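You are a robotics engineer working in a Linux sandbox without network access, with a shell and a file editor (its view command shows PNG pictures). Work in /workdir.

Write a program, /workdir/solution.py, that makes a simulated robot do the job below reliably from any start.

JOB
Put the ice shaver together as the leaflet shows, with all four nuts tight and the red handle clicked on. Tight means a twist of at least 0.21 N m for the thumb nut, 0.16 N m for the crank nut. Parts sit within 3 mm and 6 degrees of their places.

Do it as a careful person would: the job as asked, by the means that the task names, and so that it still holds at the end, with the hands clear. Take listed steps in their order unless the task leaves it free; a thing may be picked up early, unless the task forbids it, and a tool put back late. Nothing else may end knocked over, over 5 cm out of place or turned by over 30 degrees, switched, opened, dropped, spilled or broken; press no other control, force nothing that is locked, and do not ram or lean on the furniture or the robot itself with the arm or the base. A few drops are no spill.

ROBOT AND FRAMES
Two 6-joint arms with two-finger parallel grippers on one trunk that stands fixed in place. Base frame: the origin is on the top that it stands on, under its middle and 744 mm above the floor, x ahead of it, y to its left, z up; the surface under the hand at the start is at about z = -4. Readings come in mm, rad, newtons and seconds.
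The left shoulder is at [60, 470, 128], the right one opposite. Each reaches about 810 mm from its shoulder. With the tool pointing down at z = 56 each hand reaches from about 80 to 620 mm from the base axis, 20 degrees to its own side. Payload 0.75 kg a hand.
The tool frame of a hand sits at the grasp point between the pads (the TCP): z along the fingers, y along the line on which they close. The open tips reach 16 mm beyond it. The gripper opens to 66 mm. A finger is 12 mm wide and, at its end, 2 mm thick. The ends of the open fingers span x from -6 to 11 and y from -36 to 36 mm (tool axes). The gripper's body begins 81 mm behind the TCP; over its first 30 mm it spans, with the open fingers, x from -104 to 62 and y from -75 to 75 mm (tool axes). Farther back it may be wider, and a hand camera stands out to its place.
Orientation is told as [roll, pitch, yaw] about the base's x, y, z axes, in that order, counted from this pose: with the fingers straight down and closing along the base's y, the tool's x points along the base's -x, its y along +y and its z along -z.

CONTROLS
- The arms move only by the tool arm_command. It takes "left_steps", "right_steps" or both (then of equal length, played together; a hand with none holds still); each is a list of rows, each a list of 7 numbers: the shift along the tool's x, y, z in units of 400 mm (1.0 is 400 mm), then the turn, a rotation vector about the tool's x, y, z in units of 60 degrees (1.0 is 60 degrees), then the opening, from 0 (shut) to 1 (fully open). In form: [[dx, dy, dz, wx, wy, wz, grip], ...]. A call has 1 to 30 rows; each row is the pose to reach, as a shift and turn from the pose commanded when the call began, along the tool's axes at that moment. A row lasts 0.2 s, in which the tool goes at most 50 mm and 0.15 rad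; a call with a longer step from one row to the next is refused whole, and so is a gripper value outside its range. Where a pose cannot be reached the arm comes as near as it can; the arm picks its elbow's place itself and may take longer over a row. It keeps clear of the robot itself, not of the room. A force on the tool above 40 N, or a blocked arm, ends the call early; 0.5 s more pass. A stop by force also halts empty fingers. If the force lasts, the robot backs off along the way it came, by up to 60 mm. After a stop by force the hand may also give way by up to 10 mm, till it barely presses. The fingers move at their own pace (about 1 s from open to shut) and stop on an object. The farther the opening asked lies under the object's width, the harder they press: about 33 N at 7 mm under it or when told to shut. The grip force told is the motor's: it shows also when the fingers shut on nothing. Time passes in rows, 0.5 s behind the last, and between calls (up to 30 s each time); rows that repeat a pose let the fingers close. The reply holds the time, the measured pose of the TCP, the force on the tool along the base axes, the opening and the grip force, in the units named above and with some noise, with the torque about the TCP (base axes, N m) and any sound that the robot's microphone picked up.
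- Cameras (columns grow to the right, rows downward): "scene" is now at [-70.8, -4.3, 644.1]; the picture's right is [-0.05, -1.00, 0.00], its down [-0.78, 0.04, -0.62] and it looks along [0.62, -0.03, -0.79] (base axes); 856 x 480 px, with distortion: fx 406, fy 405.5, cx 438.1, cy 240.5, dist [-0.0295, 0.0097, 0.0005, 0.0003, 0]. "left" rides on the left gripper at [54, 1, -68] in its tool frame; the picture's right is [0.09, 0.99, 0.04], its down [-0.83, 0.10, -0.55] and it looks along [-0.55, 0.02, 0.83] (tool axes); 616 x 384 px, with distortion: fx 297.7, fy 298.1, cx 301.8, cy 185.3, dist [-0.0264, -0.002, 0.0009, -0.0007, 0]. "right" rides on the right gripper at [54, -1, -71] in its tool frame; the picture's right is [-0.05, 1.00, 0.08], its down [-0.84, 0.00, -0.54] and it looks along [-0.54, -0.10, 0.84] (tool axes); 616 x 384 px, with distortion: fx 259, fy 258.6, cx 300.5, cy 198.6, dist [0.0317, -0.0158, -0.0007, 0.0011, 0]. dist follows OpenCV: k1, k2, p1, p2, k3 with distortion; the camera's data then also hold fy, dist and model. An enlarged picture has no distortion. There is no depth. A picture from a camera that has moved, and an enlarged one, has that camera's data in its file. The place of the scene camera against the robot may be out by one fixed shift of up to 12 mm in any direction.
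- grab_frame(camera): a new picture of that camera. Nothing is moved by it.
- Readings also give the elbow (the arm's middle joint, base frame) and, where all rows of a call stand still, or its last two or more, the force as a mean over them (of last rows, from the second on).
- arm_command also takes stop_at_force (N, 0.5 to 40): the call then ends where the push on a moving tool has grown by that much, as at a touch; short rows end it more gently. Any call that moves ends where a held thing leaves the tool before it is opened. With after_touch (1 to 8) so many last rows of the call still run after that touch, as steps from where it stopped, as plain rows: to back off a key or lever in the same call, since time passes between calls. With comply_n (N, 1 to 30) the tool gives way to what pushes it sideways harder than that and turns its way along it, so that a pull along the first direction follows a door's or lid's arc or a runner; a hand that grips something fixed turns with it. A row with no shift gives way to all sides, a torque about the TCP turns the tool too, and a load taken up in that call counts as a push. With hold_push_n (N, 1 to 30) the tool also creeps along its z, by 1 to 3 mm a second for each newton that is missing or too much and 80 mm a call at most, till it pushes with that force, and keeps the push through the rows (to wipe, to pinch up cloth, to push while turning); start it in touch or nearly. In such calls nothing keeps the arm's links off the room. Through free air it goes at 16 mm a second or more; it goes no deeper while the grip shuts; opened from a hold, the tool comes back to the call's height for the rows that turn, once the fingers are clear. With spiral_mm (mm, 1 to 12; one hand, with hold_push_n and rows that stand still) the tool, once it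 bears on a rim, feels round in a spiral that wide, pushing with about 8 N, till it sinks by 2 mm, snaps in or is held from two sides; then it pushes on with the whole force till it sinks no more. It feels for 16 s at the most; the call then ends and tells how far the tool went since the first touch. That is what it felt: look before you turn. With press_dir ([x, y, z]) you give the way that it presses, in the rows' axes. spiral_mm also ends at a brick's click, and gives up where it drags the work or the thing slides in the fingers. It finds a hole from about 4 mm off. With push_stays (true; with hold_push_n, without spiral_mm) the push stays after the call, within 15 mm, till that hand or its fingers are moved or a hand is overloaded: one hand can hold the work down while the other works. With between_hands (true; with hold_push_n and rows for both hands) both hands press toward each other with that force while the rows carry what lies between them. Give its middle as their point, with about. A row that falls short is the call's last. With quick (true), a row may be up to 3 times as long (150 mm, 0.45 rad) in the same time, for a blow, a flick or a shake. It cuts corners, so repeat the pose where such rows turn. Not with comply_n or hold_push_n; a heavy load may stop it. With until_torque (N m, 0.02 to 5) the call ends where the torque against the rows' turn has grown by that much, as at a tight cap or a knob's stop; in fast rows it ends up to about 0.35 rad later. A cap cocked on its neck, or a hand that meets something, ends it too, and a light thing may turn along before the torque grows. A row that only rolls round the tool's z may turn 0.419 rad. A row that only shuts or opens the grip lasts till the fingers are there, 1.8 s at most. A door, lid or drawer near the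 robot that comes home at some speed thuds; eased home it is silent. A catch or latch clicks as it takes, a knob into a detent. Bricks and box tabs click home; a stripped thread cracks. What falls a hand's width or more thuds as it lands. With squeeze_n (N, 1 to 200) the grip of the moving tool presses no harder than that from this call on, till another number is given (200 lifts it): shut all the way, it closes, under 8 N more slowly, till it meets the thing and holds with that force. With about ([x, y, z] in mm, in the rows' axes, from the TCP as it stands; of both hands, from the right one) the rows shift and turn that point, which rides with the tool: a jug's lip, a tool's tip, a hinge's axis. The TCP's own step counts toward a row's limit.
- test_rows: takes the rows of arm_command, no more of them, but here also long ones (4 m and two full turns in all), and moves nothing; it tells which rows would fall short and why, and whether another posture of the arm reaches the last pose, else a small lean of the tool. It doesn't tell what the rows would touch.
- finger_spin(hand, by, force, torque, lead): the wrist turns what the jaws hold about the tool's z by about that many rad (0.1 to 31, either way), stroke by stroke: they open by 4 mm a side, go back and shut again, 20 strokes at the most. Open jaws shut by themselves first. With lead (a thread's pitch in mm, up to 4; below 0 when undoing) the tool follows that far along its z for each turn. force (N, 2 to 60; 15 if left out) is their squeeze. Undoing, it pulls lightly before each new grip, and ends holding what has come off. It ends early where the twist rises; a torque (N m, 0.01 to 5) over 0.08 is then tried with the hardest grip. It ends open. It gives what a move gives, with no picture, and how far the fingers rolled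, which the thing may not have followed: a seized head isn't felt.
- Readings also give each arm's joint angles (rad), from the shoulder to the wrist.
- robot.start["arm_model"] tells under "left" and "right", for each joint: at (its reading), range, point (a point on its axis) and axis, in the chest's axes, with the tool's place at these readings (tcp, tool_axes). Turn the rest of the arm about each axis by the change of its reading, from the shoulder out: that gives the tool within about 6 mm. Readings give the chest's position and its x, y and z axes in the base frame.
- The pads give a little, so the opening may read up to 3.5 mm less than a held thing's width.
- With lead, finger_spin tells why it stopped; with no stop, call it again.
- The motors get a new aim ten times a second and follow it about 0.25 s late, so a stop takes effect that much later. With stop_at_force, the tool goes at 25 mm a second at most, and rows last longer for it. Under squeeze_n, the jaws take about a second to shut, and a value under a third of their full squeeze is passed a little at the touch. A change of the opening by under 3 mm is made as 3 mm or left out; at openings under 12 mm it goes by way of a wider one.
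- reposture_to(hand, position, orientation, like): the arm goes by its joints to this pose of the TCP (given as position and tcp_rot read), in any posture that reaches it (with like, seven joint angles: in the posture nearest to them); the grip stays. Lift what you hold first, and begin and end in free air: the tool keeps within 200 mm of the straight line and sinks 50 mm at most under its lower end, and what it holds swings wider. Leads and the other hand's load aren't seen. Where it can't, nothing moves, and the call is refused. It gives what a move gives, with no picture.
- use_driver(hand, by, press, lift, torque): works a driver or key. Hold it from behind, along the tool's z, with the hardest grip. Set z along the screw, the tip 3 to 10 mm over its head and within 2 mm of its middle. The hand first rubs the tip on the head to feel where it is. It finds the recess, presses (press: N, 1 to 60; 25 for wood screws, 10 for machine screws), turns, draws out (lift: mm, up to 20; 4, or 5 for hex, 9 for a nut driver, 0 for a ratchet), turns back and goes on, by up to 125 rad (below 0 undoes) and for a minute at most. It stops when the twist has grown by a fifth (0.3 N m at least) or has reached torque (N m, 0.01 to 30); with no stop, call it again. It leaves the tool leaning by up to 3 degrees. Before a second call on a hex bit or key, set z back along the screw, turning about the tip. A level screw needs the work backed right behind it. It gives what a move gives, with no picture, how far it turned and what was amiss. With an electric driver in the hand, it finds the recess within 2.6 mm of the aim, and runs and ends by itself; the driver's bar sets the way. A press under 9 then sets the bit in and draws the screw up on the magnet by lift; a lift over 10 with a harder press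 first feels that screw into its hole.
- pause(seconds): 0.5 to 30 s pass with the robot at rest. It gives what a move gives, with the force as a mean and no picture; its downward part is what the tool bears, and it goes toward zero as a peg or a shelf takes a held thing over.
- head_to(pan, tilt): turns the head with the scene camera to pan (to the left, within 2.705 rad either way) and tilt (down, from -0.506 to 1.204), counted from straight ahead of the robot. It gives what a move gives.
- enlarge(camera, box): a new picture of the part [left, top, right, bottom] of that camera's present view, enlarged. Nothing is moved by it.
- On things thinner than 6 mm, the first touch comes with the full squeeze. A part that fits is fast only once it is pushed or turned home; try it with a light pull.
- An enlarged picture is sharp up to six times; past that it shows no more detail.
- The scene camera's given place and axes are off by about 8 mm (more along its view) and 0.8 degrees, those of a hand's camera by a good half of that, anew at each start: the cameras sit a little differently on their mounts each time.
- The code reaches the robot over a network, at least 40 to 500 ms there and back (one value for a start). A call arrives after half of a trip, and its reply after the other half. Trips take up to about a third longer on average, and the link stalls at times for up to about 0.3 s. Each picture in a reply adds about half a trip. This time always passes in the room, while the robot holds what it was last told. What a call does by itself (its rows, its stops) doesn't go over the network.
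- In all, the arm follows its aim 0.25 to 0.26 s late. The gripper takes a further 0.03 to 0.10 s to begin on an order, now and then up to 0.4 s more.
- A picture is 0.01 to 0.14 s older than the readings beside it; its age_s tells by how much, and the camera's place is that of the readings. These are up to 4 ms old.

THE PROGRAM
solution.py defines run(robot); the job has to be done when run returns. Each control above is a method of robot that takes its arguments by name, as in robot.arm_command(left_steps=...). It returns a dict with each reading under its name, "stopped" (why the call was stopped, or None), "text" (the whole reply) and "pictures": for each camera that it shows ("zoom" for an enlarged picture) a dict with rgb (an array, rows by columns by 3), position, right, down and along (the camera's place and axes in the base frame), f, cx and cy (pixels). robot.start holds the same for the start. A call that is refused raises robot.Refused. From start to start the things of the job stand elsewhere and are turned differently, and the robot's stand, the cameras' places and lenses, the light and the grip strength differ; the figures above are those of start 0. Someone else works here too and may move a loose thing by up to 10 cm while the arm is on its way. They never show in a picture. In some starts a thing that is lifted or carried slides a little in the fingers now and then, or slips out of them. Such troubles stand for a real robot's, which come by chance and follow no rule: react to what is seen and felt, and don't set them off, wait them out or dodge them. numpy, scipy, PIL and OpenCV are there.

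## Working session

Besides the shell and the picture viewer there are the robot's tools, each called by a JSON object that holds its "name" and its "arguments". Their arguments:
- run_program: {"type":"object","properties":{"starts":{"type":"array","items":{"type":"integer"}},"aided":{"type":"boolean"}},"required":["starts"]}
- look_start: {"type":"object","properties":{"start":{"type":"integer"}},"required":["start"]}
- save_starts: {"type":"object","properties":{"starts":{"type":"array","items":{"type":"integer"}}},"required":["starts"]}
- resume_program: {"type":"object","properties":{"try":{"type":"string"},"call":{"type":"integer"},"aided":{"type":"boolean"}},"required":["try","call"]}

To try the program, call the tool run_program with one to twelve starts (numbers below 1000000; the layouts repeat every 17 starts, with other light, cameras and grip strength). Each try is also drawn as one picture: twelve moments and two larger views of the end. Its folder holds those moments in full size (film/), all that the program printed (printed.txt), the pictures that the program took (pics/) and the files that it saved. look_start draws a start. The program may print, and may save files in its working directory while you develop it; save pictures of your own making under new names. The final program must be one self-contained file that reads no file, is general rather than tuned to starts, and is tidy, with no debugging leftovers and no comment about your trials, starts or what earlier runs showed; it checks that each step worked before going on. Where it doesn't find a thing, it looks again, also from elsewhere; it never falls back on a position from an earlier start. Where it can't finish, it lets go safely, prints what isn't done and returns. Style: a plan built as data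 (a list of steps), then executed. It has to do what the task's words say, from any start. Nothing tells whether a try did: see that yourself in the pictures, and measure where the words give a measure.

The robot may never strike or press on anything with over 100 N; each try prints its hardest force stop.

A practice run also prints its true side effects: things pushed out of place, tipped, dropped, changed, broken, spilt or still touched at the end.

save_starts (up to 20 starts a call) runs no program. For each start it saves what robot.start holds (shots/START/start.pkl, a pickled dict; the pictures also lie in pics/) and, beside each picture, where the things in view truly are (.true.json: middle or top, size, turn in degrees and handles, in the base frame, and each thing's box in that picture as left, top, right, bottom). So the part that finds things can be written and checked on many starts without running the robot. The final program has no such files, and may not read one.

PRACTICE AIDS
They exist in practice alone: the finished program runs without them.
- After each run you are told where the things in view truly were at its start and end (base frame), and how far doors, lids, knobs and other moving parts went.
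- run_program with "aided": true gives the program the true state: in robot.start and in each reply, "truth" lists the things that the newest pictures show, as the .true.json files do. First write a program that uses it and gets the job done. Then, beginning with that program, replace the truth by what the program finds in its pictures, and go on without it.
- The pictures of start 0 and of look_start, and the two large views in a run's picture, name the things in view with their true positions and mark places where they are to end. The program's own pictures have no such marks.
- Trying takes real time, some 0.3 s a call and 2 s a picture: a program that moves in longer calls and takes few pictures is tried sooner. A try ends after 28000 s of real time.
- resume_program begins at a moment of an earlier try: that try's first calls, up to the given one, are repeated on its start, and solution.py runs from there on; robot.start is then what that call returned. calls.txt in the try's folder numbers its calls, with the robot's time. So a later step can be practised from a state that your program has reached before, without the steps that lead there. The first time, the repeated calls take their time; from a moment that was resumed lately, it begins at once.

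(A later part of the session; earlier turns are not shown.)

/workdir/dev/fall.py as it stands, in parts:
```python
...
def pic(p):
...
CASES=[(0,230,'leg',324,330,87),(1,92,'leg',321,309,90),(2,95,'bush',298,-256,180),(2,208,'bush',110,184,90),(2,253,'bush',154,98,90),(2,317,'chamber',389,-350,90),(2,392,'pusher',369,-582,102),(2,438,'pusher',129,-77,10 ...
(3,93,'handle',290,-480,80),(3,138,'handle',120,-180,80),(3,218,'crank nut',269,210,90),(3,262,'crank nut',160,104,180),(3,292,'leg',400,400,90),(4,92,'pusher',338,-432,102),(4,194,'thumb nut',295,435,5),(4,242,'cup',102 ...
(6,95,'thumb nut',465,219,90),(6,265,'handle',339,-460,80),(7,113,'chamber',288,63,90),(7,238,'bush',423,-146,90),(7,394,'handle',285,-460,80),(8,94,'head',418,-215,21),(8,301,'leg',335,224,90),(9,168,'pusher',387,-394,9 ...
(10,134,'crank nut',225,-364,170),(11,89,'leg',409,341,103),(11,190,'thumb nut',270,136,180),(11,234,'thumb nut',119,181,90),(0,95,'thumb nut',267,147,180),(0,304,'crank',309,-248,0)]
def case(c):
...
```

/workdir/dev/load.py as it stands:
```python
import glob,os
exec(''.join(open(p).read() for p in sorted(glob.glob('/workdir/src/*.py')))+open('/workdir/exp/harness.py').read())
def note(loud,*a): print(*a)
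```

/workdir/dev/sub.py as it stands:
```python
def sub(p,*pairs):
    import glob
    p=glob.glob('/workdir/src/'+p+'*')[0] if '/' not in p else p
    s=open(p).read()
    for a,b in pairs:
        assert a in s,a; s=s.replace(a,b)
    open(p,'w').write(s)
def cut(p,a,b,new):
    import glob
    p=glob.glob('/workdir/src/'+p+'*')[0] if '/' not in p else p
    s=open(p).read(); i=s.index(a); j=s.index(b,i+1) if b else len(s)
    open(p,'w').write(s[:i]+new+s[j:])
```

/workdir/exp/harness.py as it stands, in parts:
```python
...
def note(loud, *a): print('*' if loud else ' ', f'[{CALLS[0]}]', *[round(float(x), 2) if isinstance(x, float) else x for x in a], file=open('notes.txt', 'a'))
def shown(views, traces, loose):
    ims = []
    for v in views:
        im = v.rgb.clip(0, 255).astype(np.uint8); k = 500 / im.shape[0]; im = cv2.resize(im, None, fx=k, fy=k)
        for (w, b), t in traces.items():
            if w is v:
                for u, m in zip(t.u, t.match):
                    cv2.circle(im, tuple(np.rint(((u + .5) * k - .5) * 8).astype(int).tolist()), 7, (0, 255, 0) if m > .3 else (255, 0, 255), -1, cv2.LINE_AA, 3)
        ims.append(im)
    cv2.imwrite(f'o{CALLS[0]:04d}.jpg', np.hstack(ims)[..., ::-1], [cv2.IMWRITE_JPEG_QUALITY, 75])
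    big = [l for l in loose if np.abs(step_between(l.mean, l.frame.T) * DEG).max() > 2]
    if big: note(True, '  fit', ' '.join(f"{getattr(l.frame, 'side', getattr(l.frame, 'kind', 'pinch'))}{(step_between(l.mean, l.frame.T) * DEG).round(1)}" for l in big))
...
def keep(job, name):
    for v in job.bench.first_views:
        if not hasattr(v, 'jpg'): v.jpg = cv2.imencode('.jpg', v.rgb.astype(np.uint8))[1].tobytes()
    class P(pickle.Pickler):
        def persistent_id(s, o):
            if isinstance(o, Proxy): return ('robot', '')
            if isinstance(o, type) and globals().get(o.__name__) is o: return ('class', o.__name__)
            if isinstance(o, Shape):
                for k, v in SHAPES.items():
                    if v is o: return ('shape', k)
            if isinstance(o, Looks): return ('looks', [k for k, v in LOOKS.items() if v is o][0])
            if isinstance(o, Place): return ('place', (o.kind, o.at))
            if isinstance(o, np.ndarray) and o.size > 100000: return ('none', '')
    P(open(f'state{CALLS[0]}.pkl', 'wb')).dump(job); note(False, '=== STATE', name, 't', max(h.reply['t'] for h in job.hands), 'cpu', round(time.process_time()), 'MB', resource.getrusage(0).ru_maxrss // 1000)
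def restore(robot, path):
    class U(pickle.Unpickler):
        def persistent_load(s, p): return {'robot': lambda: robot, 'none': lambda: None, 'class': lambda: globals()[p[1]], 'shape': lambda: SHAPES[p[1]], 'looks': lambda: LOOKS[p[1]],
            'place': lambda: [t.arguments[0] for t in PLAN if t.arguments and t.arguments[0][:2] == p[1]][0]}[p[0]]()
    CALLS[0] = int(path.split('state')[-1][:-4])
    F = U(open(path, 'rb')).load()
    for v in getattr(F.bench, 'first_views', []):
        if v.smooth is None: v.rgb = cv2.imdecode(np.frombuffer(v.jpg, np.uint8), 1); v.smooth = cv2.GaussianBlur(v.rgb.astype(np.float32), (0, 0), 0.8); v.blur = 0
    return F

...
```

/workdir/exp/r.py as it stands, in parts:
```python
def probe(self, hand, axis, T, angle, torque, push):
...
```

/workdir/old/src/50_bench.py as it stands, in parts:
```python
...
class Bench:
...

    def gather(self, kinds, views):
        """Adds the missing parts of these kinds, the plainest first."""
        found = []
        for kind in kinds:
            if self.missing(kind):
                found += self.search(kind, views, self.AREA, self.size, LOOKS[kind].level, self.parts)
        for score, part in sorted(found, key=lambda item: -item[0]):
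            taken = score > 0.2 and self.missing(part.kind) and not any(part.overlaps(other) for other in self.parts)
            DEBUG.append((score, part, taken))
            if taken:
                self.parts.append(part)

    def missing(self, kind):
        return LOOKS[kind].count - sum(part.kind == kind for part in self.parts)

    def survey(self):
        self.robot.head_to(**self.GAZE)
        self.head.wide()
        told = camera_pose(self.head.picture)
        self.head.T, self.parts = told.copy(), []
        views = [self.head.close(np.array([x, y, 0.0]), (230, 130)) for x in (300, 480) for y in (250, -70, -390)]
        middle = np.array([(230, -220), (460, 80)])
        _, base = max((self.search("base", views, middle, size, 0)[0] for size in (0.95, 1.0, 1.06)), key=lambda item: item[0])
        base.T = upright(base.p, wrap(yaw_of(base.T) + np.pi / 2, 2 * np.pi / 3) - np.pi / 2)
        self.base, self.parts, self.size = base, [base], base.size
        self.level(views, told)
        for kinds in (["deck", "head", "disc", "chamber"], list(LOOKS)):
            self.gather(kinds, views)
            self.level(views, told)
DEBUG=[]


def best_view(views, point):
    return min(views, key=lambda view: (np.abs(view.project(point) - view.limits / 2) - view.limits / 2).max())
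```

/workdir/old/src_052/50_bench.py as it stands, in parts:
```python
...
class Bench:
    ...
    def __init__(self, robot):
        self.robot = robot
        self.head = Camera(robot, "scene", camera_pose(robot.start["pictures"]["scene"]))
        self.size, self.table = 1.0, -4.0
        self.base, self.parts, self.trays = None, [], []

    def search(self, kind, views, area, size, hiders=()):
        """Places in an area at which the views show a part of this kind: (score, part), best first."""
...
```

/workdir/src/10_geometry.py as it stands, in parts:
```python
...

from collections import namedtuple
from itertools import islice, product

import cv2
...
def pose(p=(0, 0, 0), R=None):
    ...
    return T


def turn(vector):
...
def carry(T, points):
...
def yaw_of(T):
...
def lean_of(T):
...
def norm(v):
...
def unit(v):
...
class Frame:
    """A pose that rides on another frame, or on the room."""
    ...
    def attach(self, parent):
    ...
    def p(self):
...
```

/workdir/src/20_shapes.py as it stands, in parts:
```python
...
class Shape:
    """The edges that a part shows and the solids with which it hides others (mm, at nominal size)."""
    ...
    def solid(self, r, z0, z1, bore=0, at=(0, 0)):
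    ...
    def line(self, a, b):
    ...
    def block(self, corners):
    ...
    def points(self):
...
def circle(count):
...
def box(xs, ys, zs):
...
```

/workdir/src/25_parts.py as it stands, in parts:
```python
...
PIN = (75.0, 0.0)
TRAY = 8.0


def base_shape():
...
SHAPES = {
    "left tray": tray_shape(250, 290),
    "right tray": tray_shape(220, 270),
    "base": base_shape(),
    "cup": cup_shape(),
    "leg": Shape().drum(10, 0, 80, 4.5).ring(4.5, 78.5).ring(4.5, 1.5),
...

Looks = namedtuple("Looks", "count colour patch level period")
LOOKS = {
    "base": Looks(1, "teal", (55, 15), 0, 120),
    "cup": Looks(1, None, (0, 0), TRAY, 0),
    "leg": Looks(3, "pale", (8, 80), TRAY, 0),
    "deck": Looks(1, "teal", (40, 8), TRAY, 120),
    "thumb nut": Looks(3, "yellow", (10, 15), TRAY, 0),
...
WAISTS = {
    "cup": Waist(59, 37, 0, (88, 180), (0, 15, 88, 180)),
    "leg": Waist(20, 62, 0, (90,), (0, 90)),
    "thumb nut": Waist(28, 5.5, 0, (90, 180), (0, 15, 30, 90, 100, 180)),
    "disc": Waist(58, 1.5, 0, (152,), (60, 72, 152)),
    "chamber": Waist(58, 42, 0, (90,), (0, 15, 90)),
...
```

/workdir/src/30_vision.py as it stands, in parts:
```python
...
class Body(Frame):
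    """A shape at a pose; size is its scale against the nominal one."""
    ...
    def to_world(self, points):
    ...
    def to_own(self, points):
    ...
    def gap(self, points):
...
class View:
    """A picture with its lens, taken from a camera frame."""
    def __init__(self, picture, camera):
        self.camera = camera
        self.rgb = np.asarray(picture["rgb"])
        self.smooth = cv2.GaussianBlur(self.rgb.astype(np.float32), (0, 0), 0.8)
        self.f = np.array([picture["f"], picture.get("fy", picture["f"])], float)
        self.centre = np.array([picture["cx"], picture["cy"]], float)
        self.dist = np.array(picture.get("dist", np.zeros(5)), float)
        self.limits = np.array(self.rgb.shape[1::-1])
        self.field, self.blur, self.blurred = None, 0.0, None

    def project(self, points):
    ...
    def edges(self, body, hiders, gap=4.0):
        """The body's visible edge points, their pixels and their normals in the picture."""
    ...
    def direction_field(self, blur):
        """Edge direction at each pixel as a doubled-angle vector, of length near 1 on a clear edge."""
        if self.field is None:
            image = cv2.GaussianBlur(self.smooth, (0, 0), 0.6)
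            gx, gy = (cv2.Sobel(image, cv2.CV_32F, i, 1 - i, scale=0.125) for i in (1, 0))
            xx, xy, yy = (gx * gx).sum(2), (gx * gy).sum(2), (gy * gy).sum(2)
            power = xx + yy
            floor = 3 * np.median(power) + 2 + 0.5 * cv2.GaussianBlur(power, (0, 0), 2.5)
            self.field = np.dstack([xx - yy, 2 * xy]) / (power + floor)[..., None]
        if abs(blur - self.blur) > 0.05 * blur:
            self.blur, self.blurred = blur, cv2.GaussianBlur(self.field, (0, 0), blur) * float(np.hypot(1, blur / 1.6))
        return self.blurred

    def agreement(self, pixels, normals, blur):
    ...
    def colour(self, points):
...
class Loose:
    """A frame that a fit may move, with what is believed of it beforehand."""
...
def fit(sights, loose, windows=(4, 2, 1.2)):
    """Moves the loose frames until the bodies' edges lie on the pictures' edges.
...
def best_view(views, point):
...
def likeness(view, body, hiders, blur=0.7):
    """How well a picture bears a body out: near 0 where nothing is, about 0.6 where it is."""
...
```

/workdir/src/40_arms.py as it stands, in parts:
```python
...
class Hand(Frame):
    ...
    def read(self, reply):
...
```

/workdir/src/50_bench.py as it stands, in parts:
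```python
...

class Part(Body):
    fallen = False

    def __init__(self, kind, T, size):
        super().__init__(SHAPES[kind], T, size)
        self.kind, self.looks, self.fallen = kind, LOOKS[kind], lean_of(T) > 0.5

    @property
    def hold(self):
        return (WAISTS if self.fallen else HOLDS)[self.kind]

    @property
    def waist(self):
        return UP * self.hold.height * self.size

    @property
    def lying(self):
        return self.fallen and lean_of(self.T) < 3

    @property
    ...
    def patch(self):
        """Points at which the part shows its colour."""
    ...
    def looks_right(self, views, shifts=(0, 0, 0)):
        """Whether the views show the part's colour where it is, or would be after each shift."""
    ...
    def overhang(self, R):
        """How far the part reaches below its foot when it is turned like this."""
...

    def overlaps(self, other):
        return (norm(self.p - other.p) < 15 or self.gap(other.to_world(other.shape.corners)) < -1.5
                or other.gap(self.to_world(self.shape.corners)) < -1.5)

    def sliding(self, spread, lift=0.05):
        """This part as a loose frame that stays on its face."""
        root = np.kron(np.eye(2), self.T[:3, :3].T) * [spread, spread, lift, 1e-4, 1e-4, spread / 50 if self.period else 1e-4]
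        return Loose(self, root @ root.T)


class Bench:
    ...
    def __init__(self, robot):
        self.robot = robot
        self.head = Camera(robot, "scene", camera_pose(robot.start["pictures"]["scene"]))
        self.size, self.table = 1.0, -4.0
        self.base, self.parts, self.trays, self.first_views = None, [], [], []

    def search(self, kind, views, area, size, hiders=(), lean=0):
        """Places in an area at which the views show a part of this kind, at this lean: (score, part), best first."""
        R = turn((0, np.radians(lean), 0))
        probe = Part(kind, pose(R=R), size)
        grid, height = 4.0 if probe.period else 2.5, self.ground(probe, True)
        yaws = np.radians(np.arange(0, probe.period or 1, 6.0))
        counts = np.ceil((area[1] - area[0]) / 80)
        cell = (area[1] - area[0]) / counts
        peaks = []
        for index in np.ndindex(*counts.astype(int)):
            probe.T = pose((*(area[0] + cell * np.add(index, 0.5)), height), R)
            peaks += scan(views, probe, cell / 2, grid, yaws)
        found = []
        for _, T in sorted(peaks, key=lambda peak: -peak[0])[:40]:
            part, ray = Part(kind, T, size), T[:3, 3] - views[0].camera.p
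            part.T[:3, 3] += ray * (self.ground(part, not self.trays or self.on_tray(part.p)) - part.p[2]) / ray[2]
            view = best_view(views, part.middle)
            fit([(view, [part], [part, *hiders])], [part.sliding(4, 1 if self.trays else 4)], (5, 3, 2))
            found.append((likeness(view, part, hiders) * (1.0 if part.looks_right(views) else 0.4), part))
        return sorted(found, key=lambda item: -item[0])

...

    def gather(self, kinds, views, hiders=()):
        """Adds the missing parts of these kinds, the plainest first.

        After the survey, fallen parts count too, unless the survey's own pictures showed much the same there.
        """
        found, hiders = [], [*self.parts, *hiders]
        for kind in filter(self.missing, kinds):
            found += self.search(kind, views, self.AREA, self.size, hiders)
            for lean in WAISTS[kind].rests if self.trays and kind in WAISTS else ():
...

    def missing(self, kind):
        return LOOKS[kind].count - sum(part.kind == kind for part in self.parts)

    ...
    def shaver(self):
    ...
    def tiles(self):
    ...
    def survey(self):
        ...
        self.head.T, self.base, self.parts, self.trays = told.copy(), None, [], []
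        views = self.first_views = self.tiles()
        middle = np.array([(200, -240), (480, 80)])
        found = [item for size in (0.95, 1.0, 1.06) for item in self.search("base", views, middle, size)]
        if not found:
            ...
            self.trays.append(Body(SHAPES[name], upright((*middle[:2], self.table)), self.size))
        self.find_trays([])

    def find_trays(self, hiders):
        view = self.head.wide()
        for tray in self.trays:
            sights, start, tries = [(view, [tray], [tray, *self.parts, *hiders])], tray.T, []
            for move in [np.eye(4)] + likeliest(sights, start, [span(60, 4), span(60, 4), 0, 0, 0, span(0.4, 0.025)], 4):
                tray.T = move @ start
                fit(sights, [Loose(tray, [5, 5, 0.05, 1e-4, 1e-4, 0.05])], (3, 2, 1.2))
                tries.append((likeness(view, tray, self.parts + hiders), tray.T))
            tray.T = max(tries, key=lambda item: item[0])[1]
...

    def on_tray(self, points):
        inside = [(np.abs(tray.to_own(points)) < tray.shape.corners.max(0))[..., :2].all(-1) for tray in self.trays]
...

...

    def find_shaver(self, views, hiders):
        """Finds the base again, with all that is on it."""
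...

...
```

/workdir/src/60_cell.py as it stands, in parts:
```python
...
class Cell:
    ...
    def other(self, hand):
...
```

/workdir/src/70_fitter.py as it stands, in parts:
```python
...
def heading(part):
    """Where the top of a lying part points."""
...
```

```bash
cd /workdir; cp -r src old/src_053; cat > dev/leaf.py <<'E'
exec(open('/workdir/dev/fall.py').read())
ims=[]
for k in range(12):
    run=f'053_start{k}'
    S=sorted(int(p.split('state')[-1][:-4]) for p in glob.glob(f'/workdir/runs/{run}/state*.pkl'))
    F=restore(None,f'/workdir/runs/{run}/state{S[0]}.pkl'); B=F.bench
    P=sorted(glob.glob(f'/workdir/runs/{run}/pics/*scene.png'),key=lambda p:int(os.path.basename(p).split('_')[0]))
    v=View(pic(P[2]),B.head); T=B.trays[0]
    xs,ys=np.meshgrid(np.arange(650,150,-2.),np.arange(500,-750,-2.),indexing='ij')
    G=np.dstack([xs,ys,0*xs+B.table]); im=cv2.remap(v.rgb,v.project(G).astype(np.float32),None,cv2.INTER_LINEAR)
    px=lambda p:(int((500-p[1])/2),int((650-p[0])/2))
    for x in (125,145,165): cv2.line(im,px(T.to_world((x,-200,0))),px(T.to_world((x,200,0))),(255,0,0),1)
    for y in (-590,-620,-650): cv2.line(im,px((150,y)),px((650,y)),(255,0,0),1)
    print(k,T.p,yaw_of(T.T)*57.3,B.trays[1].p,yaw_of(B.trays[1].T)*57.3,B.base.p); ims.append(im)
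cv2.imwrite('/workdir/dev/a.jpg',np.vstack([np.hstack(ims[i:i+3]) for i in range(0,12,3)])[...,::-1],[1,90])
E
python3 dev/leaf.py
```

```text
0 [359.98 214.04  -7.96] -6.943330906954242 [ 345.93 -328.44   -7.96] -2.9152243407844125 [343.67 -54.26  -7.73]
1 [346.14 220.01  -3.78] -3.0769456781946514 [ 325.24 -319.97   -3.77] -9.014969817984863 [334.   -56.5   -3.62]
2 [404.74 175.2  -18.34] -10.410663926341787 [ 344.17 -362.39  -18.34] -0.1737178034873399 [340.31 -92.59 -18.33]
3 [383.85 193.5   11.55] -0.5117757874541424 [ 377.88 -352.94   11.55] -0.9455577687214781 [386.38 -84.02  11.66]
4 [318.96 219.73  -1.24] -1.5975132314025167 [ 318.41 -316.56   -1.23] -13.677403908953037 [309.22 -33.79  -1.19]
5 [374.76 166.66   0.36] -11.334390452546263 [ 304.02 -376.26    0.36] -6.534301154689971 [ 312.85 -101.5     0.36]
6 [365.27 177.89  -9.21] -1.7030550704522536 [ 385.85 -372.17   -9.2 ] -4.013770669271512 [ 356.59 -103.92   -9.1 ]
7 [402.4  146.14  -6.04] -2.5393399820833036 [ 378.32 -382.64   -6.05] -4.896836845749135 [ 389.61 -123.71   -5.94]
8 [334.81 130.43 -10.24] -3.1191367148709293 [ 332.71 -400.34  -10.23] -5.229674073286015 [ 333.84 -140.24  -10.13]
9 [392.02 172.08 -15.47] -4.57124844310476 [ 347.8  -329.77  -15.46] -4.251368305558984 [345.96 -86.72 -15.24]
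10 [389.01 148.11 -21.03] -12.450211000143984 [ 318.36 -394.22  -21.03] -5.5980251677887845 [ 302.5  -108.9   -20.91]
11 [382.78 177.95  -7.84] -9.51591145677059 [ 322.22 -354.41   -7.84] 1.7885996785456857 [335.6  -97.81  -7.88]
```

View /workdir/dev/a.jpg

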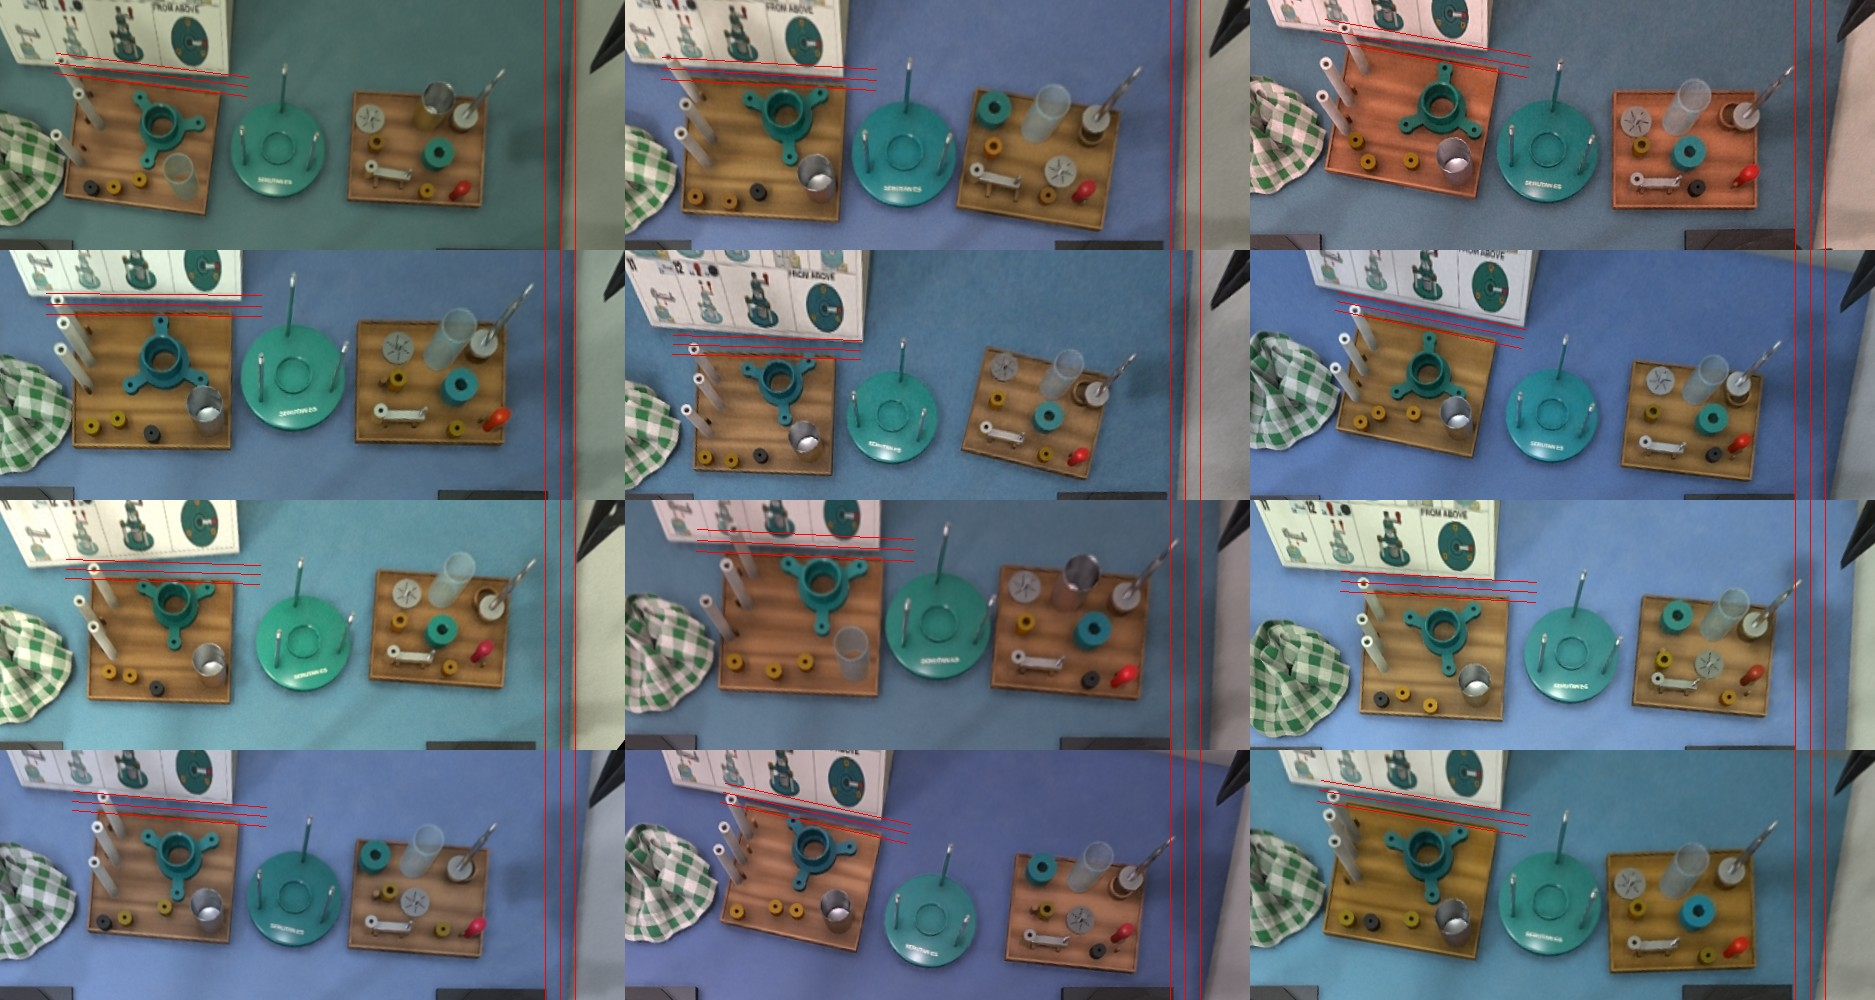

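```bash
cd /workdir; cat > /tmp/e1.py <<'E'
exec(open('/workdir/dev/sub.py').read())
sub('25',('''Looks = namedtuple(''','''# What the hands keep clear of: the pegs on which parts wait, the leaflet behind one tray and the wall beside the other.
FIXTURES = {
    "leg": Shape().solid(4, 0, 17),
    "bush": Shape().solid(6.5, 0, 15),
    "handle": Shape().solid(3, 0, 14),
    "pusher": Shape().solid(22, -3, 8, 18),
    "crank": Shape().block(box((21, 29), (-20, 20), (-7, 2))).block(box((64, 72), (-20, 20), (-7, 2))),
    "left tray": Shape().block(np.vstack([box((150, 400), (-170, 300), (0,)), box((215, 400), (-170, 300), (300,))])),
    "right tray": Shape().block(box((-300, 300), (-400, -245), (0, 400))),
}

Looks = namedtuple('''),
('TRAY = 8.0\n','TRAY = 8.0\nPLATE = 15.0\n'))
sub('10',('from collections import namedtuple\n','from collections import namedtuple\nfrom copy import copy\n'))
sub('30',('''        self.camera = camera
        self.rgb = np.asarray(picture["rgb"])
        self.smooth = cv2.GaussianBlur(self.rgb.astype(np.float32), (0, 0), 0.8)
''','''        self.picture, self.camera = picture, camera
        self.smooth = cv2.GaussianBlur(np.asarray(picture["rgb"], np.float32), (0, 0), 0.8)
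'''),('self.rgb.shape[1::-1]','self.smooth.shape[1::-1]'),
('''            self.field = np.dstack([xx - yy, 2 * xy]) / (power + floor)[..., None]
        if abs(blur - self.blur) > 0.05 * blur:
            self.blur, self.blurred = blur, cv2.GaussianBlur(self.field, (0, 0), blur) * float(np.hypot(1, blur / 1.6))
        return self.blurred
''','''            self.field = np.float16(np.dstack([xx - yy, 2 * xy]) / (power + floor)[..., None])
        if abs(blur - self.blur) > 0.05 * blur:
            blurred = cv2.GaussianBlur(np.float32(self.field), (0, 0), blur)
            self.blur, self.blurred = blur, np.float16(blurred * float(np.hypot(1, blur / 1.6)))
        return self.blurred

    def since(self, picture):
        """This view without the edges that an earlier picture from the same place had already."""
        earlier, news = View(picture, self.camera), copy(self)
        scale = self.f / earlier.f
        warp = np.c_[np.diag(scale), self.centre - scale * earlier.centre]
        old = cv2.warpAffine(np.float32(earlier.direction_field(0.7)), warp, self.limits.tolist())
        now = np.float32(news.direction_field(0.7))
        known = (now * old).sum(2) / ((now * now).sum(2) + 0.01)
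        news.field, news.blur = news.field * np.float16((1.25 - 1.6 * known).clip(0, 1))[..., None], 0.0
        return news
'''))
sub('/workdir/exp/harness.py',("im = v.rgb.clip(0, 255).astype(np.uint8)","im = np.asarray(v.picture['rgb']).clip(0, 255).astype(np.uint8)"),
("""    for v in job.bench.first_views:
        if not hasattr(v, 'jpg'): v.jpg = cv2.imencode('.jpg', v.rgb.astype(np.uint8))[1].tobytes()
""","""    for v in job.bench.first_pictures:
        if 'jpg' not in v: v['jpg'] = cv2.imencode('.jpg', np.asarray(v['rgb'], np.uint8))[1].tobytes()
"""),
("""    for v in getattr(F.bench, 'first_views', []):
        if v.smooth is None: v.rgb = cv2.imdecode(np.frombuffer(v.jpg, np.uint8), 1); v.smooth = cv2.GaussianBlur(v.rgb.astype(np.float32), (0, 0), 0.8); v.blur = 0
""","""    if hasattr(F.bench, 'first_views'):
        F.bench.first_pictures = [dict(jpg=v.jpg, rgb=None, f=v.f[0], fy=v.f[1], cx=v.centre[0], cy=v.centre[1]) for v in F.bench.first_views]; del F.bench.first_views
    if not hasattr(F.bench, 'homes'): F.bench.note_homes()
    for v in getattr(F.bench, 'first_pictures', []):
        if v['rgb'] is None: v['rgb'] = cv2.imdecode(np.frombuffer(v['jpg'], np.uint8), 1)
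"""))
sub('50',('''class Part(Body):
    fallen = False

    def __init__(self, kind, T, size):
        super().__init__(SHAPES[kind], T, size)
        self.kind, self.looks, self.fallen = kind, LOOKS[kind], lean_of(T) > 0.5
''','''class Part(Body):
    """A part of the shaver. One that has strayed from where it was put may lean on something, or have fallen over."""

    fallen = strayed = False

    def __init__(self, kind, T, size):
        super().__init__(SHAPES[kind], T, size)
        self.kind, self.looks, self.fallen = kind, LOOKS[kind], lean_of(T) > 0.5
'''),
('lean_of(self.T) < 3\n','lean_of(self.T) < 2.75\n'),
('''    def overlaps(self, other):
        return (norm(self.p - other.p) < 15 or self.gap(other.to_world(other.shape.corners)) < -1.5
                or other.gap(self.to_world(self.shape.corners)) < -1.5)
''','''    def overlaps(self, other):
        return (norm(self.p - other.p) < 15 or self.gap(other.to_world(other.shape.corners)) < -1.5
                or other.gap(self.to_world(self.shape.corners)) < -1.5)

    def point_along(self, axis):
        """Turns the part about its waist until its axis runs this way."""
        about = carry(self.T, self.waist)
        self.T = pose(about, turn(np.cross(self.T[:3, 2], unit(axis)))) @ pose(-about) @ self.T
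'''),
('''        self.base, self.parts, self.trays, self.first_views = None, [], [], []
''','''        self.base, self.parts, self.trays = None, [], []
        self.homes, self.fixtures, self.first_pictures = [], [], []
'''),
('self.ground(probe, True)','self.ground(probe, TRAY)'),
('self.ground(part, not self.trays or self.on_tray(part.p))','self.ground(part, self.floor(part.middle) if self.trays else TRAY)'),
('''        views = self.first_views = self.tiles()
''','''        views = self.tiles()
        self.first_pictures = [view.picture for view in views]
'''),
('''        self.find_trays([])

''','''        self.find_trays([])
        self.note_homes()

    def note_homes(self):
        """Keeps where the parts wait at first, and what is fixed on and about the trays."""
        self.homes = [(part.kind, part.T.copy()) for part in self.parts]
        self.homes += [(name, tray.T.copy()) for name, tray in zip(("left tray", "right tray"), self.trays)]
        self.fixtures = [Body(FIXTURES[kind], T, self.size) for kind, T in self.homes if kind in FIXTURES]

'''))
cut('50','    def gather(','    def missing(','''    def gather(self, kinds, views):
        """Adds the missing parts of these kinds, the plainest first."""
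        found = [item for kind in filter(self.missing, kinds)
                 for item in self.search(kind, views, self.AREA, self.size, self.parts)]
        for score, part in sorted(found, key=lambda item: -item[0]):
            if score > self.PLAIN and self.missing(part.kind) and not any(part.overlaps(other) for other in self.parts):
                self.parts.append(part)
                note(score < 0.5, "found", part.kind, score, part.p)

    def settle(self, part, view, hiders):
        """Lets a strayed part lean where that fits the picture clearly better. Tells its likeness."""
        start, score, part.strayed = part.T, likeness(view, part, hiders), True
        pivot = Frame(pose(part.middle))
        part.attach(pivot)
        fit([(view, [part], [part, *hiders])], [Loose(pivot, [3, 3, 2, 0.15, 0.15, 0.1])], (4, 3, 2, 1.2))
        part.attach(None)
        if likeness(view, part, hiders) < score + 0.04:
            part.T = start
        return likeness(view, part, hiders)

    def regather(self, kind, views, news, hiders):
        """Adds a missing part wherever the pictures have changed to look like it, or where it stood at first."""
        hiders, found = self.parts + hiders, []
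        searches = [(news, self.AREA, lean, 6) for lean in (0, *(WAISTS[kind].rests if kind in WAISTS else ()))]
        searches += [(views, T[:2, 3] + [[-15], [15]], 0, 1) for name, T in self.homes if name == kind]
        for pictures, area, lean, count in searches:
            for _, part in self.search(kind, pictures, area, self.size, hiders, lean)[:count]:
                view = best_view(views, part.middle)
                score = self.settle(part, view, hiders)
                fresh = likeness(best_view(pictures, part.middle), part, hiders)
                found.append((score, fresh, len(view.edges(part, [part, *hiders], 3.0)[0]), part))
        return found

''')
cut('50','    def on_tray(','    def find_shaver(','''    def floor(self, points):
        """How far over the table a tray or the base plate lies under each point (at nominal size)."""
        inside = [(np.abs(tray.to_own(points)) < tray.shape.corners.max(0))[..., :2].all(-1) for tray in self.trays]
        return np.maximum(TRAY * np.any(inside, 0), PLATE * (norm(self.base.to_own(points)[..., :2]) < 92))

    def ground(self, part, floor):
        """The height of a part's foot when it rests on such a floor."""
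        if floor == TRAY and not part.fallen:
            return self.table + part.looks.level * part.size
        return self.table + floor * part.size + part.overhang(part.T)

    def height_over(self, points):
        """How far the lowest of the points is over the floor under it."""
        return (points[:, 2] - self.table - self.size * self.floor(points)).min()

''')
E
python3 /tmp/e1.py; grep -n "on_tray\|\.rgb\|ground(" src/* dev/dry*.py exp/*.py
cat > dev/fc.py <<'E'
exec(open('/workdir/dev/fall.py').read())
cv2.setNumThreads(1)
for n in map(int,sys.argv[1:]):
    t=time.time(); c=CASES[n]; F,vs,at=case(c); B=F.bench; k=c[2]
    S=sorted(int(p.split('state')[-1][:-4]) for p in glob.glob(f'/workdir/runs/053_start{c[0]}/state*.pkl'))
    B.homes=restore(None,f'/workdir/runs/053_start{c[0]}/state{S[0]}.pkl').bench.homes
    news=[v.since(p) for v,p in zip(vs,B.first_pictures)]
    rows=[((f-.25)*N,f"{'*' if norm((p.middle-at)[:2])<45 else ''}{lean_of(p.T)*57.3:.0f} {s:.2f}/{f:.2f} n{N}{' C'*(not p.looks_right(vs))}{' O'*any(p.overlaps(o) for o in B.parts)}") for s,f,N,p in B.regather(k,vs,news,F.left.bodies+F.right.bodies)]
    rows.sort(reverse=True); print(n,k,c[5],'|',' | '.join([r[1] for r in rows if r[1][0]=='*'][:3]+[r[1] for r in rows if r[1][0]!='*'][:2]),round(time.time()-t),'s',resource.getrusage(0).ru_maxrss//1000,flush=True)
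    del vs,news,F,B
E
(python3 dev/fc.py $(seq 0 2 29) > /tmp/a.txt 2>&1 &  python3 dev/fc.py $(seq 1 2 29) > /tmp/b.txt 2>&1; wait); sort -n /tmp/a.txt /tmp/b.txt
```

```text
src/50_bench.py:89:        grid, height = 4.0 if probe.period else 2.5, self.ground(probe, TRAY)
src/50_bench.py:100:            part.T[:3, 3] += ray * (self.ground(part, self.floor(part.middle) if self.trays else TRAY) - part.p[2]) / ray[2]
src/50_bench.py:225:    def ground(self, part, floor):
dev/dryfall.py:8:        q=Part(p.kind,pose(goal[:3,3],turn(UP*np.arctan2(goal[1,2],goal[0,2]))@turn((0,np.radians(rest),0))),p.size); q.T[2,3]=F.bench.ground(q,False); F.bench.parts.append(q)
dev/dryfall.py:19:        q=Part(kind,pose(R=turn(UP*rng.uniform(0,6.3))@turn((0,np.radians(rest),0))),B.size); q.T[:2,3]=p.p[:2]+rng.normal(0,35,2)-q.middle[:2]; q.T[2,3]=B.ground(q,B.on_tray(q.middle))
0 leg 87 | *93 0.64/0.59 n142 | *90 0.43/0.37 n143 | *90 0.38/0.29 n143 | 0 0.70/0.70 n156 O | 0 0.56/0.56 n127 O 13 s 244
1 leg 90 | *0 0.69/0.69 n160 O | *90 0.65/0.58 n136 | *90 0.65/0.58 n136 | 0 0.50/0.50 n150 O 13 s 244
2 bush 180 | *180 0.51/0.43 n164 | *6 0.42/0.39 n121 | *90 0.26/0.21 n141 3 s 245
3 bush 90 | *90 0.46/0.46 n164 | *13 0.30/0.30 n109 | *180 0.25/0.24 n177 3 s 245
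4 bush 90 | *17 0.29/0.28 n100 | *90 0.23/0.23 n152 | *0 0.20/0.20 n101 3 s 245
5 chamber 90 | *90 0.55/0.48 n359 | *0 0.19/0.19 n358 | *5 0.22/0.17 n358 | 90 0.29/0.26 n331 | 90 0.26/0.20 n347 18 s 245
6 pusher 102 | *102 0.61/0.61 n198 | 102 0.20/0.20 n222 | 102 0.20/0.20 n222 17 s 245
7 pusher 102 | *102 0.37/0.36 n252 | 102 0.20/0.20 n222 | 102 0.20/0.20 n222 17 s 245
8 handle 80 | *88 0.59/0.49 n82 | *80 0.29/0.25 n82 | *87 0.20/0.21 n85 | 0 0.27/0.27 n83 | 0 0.27/0.21 n83 2 s 245
9 handle 80 | *80 0.63/0.63 n85 | *10 0.49/0.49 n61 | *9 0.24/0.24 n76 1 s 246
10 crank nut 90 | *28 0.44/0.44 n97 C | *27 0.44/0.41 n96 C | *90 0.52/0.39 n108 | 22 0.57/0.57 n65 C O | 22 0.57/0.57 n65 C O 7 s 245
11 crank nut 180 | *180 0.59/0.59 n147 | *0 0.58/0.58 n97 | *77 0.41/0.41 n105 | 22 0.58/0.57 n64 C O | 170 0.47/0.46 n75 C 8 s 246
12 leg 90 | *90 0.69/0.69 n156 | *90 0.39/0.38 n152 | *90 0.30/0.28 n134 | 0 0.76/0.76 n156 O | 0 0.66/0.66 n112 O 12 s 245
13 pusher 102 | *102 0.43/0.35 n282 | *102 0.43/0.35 n282 | *102 0.15/0.16 n225 C | 99 0.14/0.11 n325 | 102 0.09/0.09 n319 11 s 246
14 thumb nut 5 | *0 0.59/0.50 n90 | *80 0.50/0.47 n90 | *85 0.46/0.38 n89 | 0 0.61/0.61 n107 O | 0 0.60/0.60 n93 O 5 s 245
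15 cup 180 | *180 0.49/0.49 n226 | *180 0.38/0.38 n221 | *0 0.32/0.31 n319 | 88 0.30/0.28 n267 | 88 0.33/0.26 n116 25 s 246
16 thumb nut 90 | *180 0.16/0.13 n142 | *180 0.13/0.11 n140 O | *90 0.14/0.11 n141 O | 0 0.62/0.62 n96 O | 0 0.61/0.61 n95 O 5 s 245
17 handle 80 | *88 0.57/0.39 n77 | *0 0.25/0.20 n78 | *0 0.19/0.19 n77 2 s 247
18 chamber 90 | *90 0.42/0.34 n362 | *90 0.25/0.22 n352 | *90 0.26/0.21 n370 19 s 247
19 bush 90 | *90 0.62/0.61 n143 | *90 0.62/0.61 n143 | *162 0.30/0.29 n157 O | 0 0.16/0.16 n125 | 90 0.21/0.12 n143 7 s 247
20 handle 80 | *75 0.59/0.55 n75 O | *75 0.47/0.36 n50 O | *0 0.24/0.22 n82 | 0 0.34/0.31 n82 | 80 0.28/0.24 n80 O 6 s 247
21 head 21 | *3 0.42/0.39 n181 O | *90 0.35/0.34 n219 O | *180 0.31/0.27 n273 O | 90 0.15/0.13 n166 O | 90 0.20/0.13 n244 O 15 s 247
22 leg 90 | *0 0.67/0.67 n141 O | *90 0.65/0.58 n145 | *90 0.66/0.58 n140 | 0 0.69/0.69 n157 O 10 s 247
23 pusher 97 | *98 0.49/0.46 n296 | 102 0.08/0.12 n197 | 104 0.19/0.17 n348 11 s 247
24 crank nut 170 | *171 0.49/0.37 n154 | *10 0.44/0.33 n101 | *90 0.36/0.27 n108 | 90 0.00/0.00 n0 | 90 0.00/0.00 n0 7 s 247
25 leg 103 | *78 0.63/0.59 n150 | *90 0.42/0.42 n122 O | 0 0.63/0.63 n153 O | 0 0.61/0.61 n149 O 7 s 247
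26 thumb nut 180 | *180 0.56/0.51 n149 | *180 0.56/0.51 n149 | *0 0.49/0.42 n99 | 0 0.56/0.56 n104 O | 0 0.56/0.56 n99 O 6 s 247
27 thumb nut 90 | *90 0.40/0.40 n140 | *90 0.39/0.39 n113 | *20 0.38/0.38 n98 | 0 0.57/0.57 n104 O | 0 0.56/0.56 n100 O 6 s 247
28 thumb nut 180 | *90 0.30/0.16 n153 | 0 0.62/0.62 n103 O | 0 0.65/0.65 n85 O 5 s 247
29 crank 0 | *0 0.62/0.62 n254 | *0 0.62/0.45 n254 | *0 0.19/0.15 n256 | 0 0.21/0.21 n210 O | 0 0.21/0.21 n210 O 14 s 247
```

```bash
cd /workdir; cat > dev/fd.py <<'E'
exec(open('/workdir/dev/fall.py').read())
ims=[]
for n in map(int,sys.argv[1:]):
    c=CASES[n]; F,vs,at=case(c); B=F.bench; k=c[2]; row=[]
    for s,p in B.search(k,vs,at[:2]+np.array([[-30],[30]]),B.size,B.parts,min((0,*WAISTS[k].rests),key=lambda r:abs(r-c[5])))[:3]:
        v=best_view(vs,p.middle); u=v.project(at); s2=B.settle(p,v,B.parts); print(n,s,s2,p.looks_right(vs),v.colour(p.patch()),p.middle-at,heading(p)*57.3)
        im=cv2.resize(cv2.getRectSubPix(v.picture['rgb'],(120,120),tuple(u)),(480,480),interpolation=cv2.INTER_CUBIC)
        for q in v.edges(p,[p],3.)[1]: cv2.circle(im,tuple(((q-u)*4+240).astype(int).tolist()),1,(255,0,255),-1)
        row.append(im)
    ims.append(np.hstack((row+[row[0]*0]*3)[:3]))
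cv2.imwrite('/workdir/dev/a.jpg',np.vstack(ims)[...,::-1],[1,90])
E
python3 dev/fd.py 4 16
```

```text
4 0.23143650214445863 0.23143650214445863 True [95.71 66.83 18.05] [-7.74 -2.16 -4.4 ] 38.4254597811541
16 0.41465852373939427 0.41465852373939427 True [136.9   98.79  56.86] [-11.52  34.18   1.58] -61.36858648720997
16 0.23367285669058543 0.23367285669058543 True [134.98  96.57  55.1 ] [-9.16 30.97  1.29] 118.55765591576797
16 0.14419686034499166 0.14419686034499166 True [134.57  94.27  33.52] [-8.48  1.94  0.96] 19.434143881042193
```

View /workdir/dev/a.jpg

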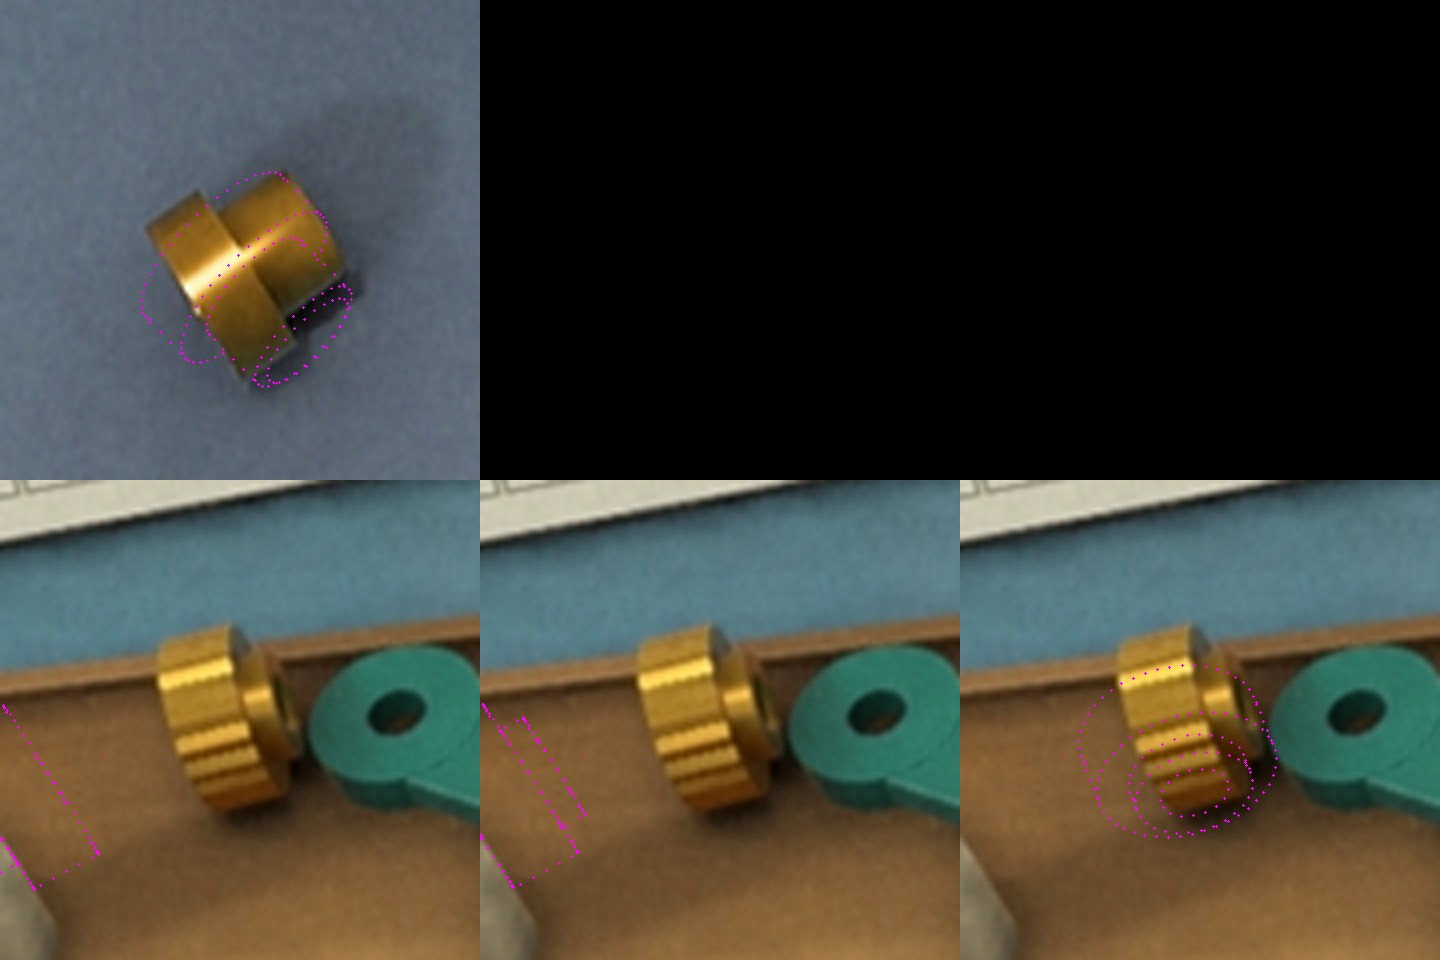

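```bash
cd /workdir; cat > /tmp/e2.py <<'E'
exec(open('/workdir/dev/sub.py').read())
sub('50',('''        grid, height = 4.0 if probe.period else 2.5, self.ground(probe, TRAY)
''','''        grid, height = min(probe.shape.ball[1] / 10, 4.0) if probe.period else 2.5, self.ground(probe, TRAY)
'''))
E
python3 /tmp/e2.py; python3 - <<'E'
exec(open('/workdir/dev/load.py').read())
print({k:round(s.ball[1]) for k,s in SHAPES.items()})
E
(python3 dev/fc.py 4 10 8 20 3 19 > /tmp/a.txt 2>&1 &  python3 dev/fc.py 16 27 17 9 2 26  > /tmp/b.txt 2>&1; wait); sort -n /tmp/a.txt /tmp/b.txt
```

```text
{'left tray': 192, 'right tray': 174, 'base': 110, 'cup': 39, 'leg': 41, 'deck': 99, 'thumb nut': 16, 'disc': 30, 'chamber': 42, 'pusher': 57, 'head': 31, 'bush': 19, 'crank': 49, 'crank nut': 16, 'handle': 22}
2 bush 180 | *180 0.51/0.43 n164 | *6 0.42/0.39 n121 | *84 0.25/0.22 n135 4 s 246
3 bush 90 | *90 0.46/0.45 n164 | *13 0.30/0.30 n109 | *180 0.25/0.24 n177 4 s 255
4 bush 90 | *90 0.42/0.42 n168 | *17 0.29/0.28 n100 | *0 0.20/0.20 n101 5 s 244
8 handle 80 | *88 0.60/0.50 n83 | *80 0.30/0.25 n82 | *80 0.29/0.25 n82 | 0 0.27/0.27 n83 | 0 0.27/0.21 n83 2 s 255
9 handle 80 | *80 0.63/0.62 n85 | *10 0.49/0.49 n61 | *80 0.30/0.30 n86 2 s 246
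10 crank nut 90 | *90 0.51/0.40 n143 | *28 0.44/0.44 n97 C | *90 0.53/0.40 n108 | 22 0.57/0.57 n65 C O | 22 0.57/0.57 n65 C O 19 s 255
16 thumb nut 90 | *90 0.23/0.20 n141 | *90 0.15/0.13 n141 | *90 0.19/0.14 n150 | 0 0.62/0.62 n96 O | 0 0.61/0.61 n95 O 15 s 246
17 handle 80 | *88 0.57/0.40 n77 | *80 0.30/0.24 n75 | *0 0.25/0.20 n78 2 s 246
19 bush 90 | *90 0.63/0.61 n142 | *90 0.62/0.61 n143 | *69 0.36/0.35 n129 | 0 0.16/0.16 n125 13 s 255
20 handle 80 | *75 0.59/0.55 n75 O | *80 0.36/0.33 n62 O | *80 0.29/0.24 n82 | 0 0.34/0.31 n82 | 0 0.18/0.18 n68 O 11 s 255
26 thumb nut 180 | *180 0.56/0.51 n149 | *180 0.56/0.51 n149 | *0 0.49/0.42 n99 | 0 0.56/0.56 n104 O | 0 0.56/0.56 n99 O 16 s 251
27 thumb nut 90 | *90 0.41/0.40 n140 | *90 0.39/0.39 n113 | *20 0.38/0.38 n98 | 0 0.57/0.57 n104 O | 0 0.56/0.56 n100 O 16 s 246
```

```bash
cd /workdir; for k in 0 1 2 3 4 5 6 7 8 9 10 11; do grep -h -B1 " found " runs/053_start$k/notes.txt | grep -A1 localise | grep found | cut -c1-130 | sed "s/^/$k /"; done | head -50
```

```text
0 * [100] found thumb nut 0.44 [ 244.85 -234.2    12.7 ] 90 {90: 0.44, 0: 0.23, 180: 0.17}
0 * [135] found thumb nut 0.45 [ 242.31 -282.41    5.47] 90 {180: 0.15, 0: 0.27, 90: 0.45}
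0 * [175] found thumb nut 0.46 [ 243.7  -258.6     4.86] 90 {180: 0.18, 0: 0.2, 90: 0.46}
2 * [268] found bush 0.41 [473.2  345.97  -2.69] 90 {90: 0.41}
2 * [453] found pusher 0.45 [624.39 130.96   9.83] 102 {102: 0.45}
2 * [491] found pusher 0.46 [623.69 130.06   9.74] 102 {102: 0.46}
2 * [529] found pusher 0.47 [149.62 -25.19   8.23] 102 {102: 0.47}
4 * [104] found pusher 0.43 [ 387.95 -433.24   29.96] 102 {102: 0.43}
6 * [111] found thumb nut 0.45 [242.03 104.1    4.41] 90 {90: 0.45}
6 * [158] found thumb nut 0.42 [241.5   87.91   4.11] 90 {90: 0.42, 0: 0.19, 180: 0.16}
6 * [194] found thumb nut 0.46 [ 276.86 -409.7    12.08] 90 {0: 0.67, 90: 0.46, 180: 0.33}
7 * [118] found chamber 0.64 [454.83 -25.98  24.65] 90 {0: 0.27, 90: 0.64}
7 * [153] found chamber 0.64 [455.18 -25.81  24.66] 90 {0: 0.48, 90: 0.64}
7 * [188] found chamber 0.56 [454.96 -26.83  25.34] 90 {0: 0.5, 90: 0.67}
7 * [243] found bush 0.47 [ 238.03 -398.11   10.13] 90 {180: 0.25, 0: 0.29, 90: 0.47}
7 * [298] found bush 0.5 [406.08  10.38  19.38] 90 {180: 0.12, 0: 0.12, 90: 0.5}
7 * [348] found bush 0.47 [408.05  11.47  19.65] 90 {180: 0.24, 0: 0.31, 90: 0.47}
8 * [128] found head 0.53 [ 441.87 -257.79   18.03] 90 {90: 0.53}
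8 * [190] found head 0.5 [ 462.43 -296.91   16.55] 90 {90: 0.5}
8 * [252] found head 0.51 [ 461.74 -294.68   17.77] 90 {90: 0.51}
9 * [202] found pusher 0.48 [279.14 195.28  17.64] 102 {0: 0.16, 102: 0.48}
9 * [246] found pusher 0.45 [620.23 154.33  10.56] 102 {102: 0.45}
9 * [283] found pusher 0.46 [620.46 154.07  10.39] 102 {102: 0.46}
10 * [105] found crank nut 0.46 [365.78  14.32  -1.53] 90 {0: 0.06, 180: 0.08, 90: 0.46}
10 * [146] found crank nut 0.41 [ 403.41 -522.99   -0.36] 90 {0: 0.14, 90: 0.41, 180: 0.11}
11 * [265] found thumb nut 0.51 [125.09 175.13   7.42] 90 {0: 0.38, 180: 0.27, 90: 0.51}
```

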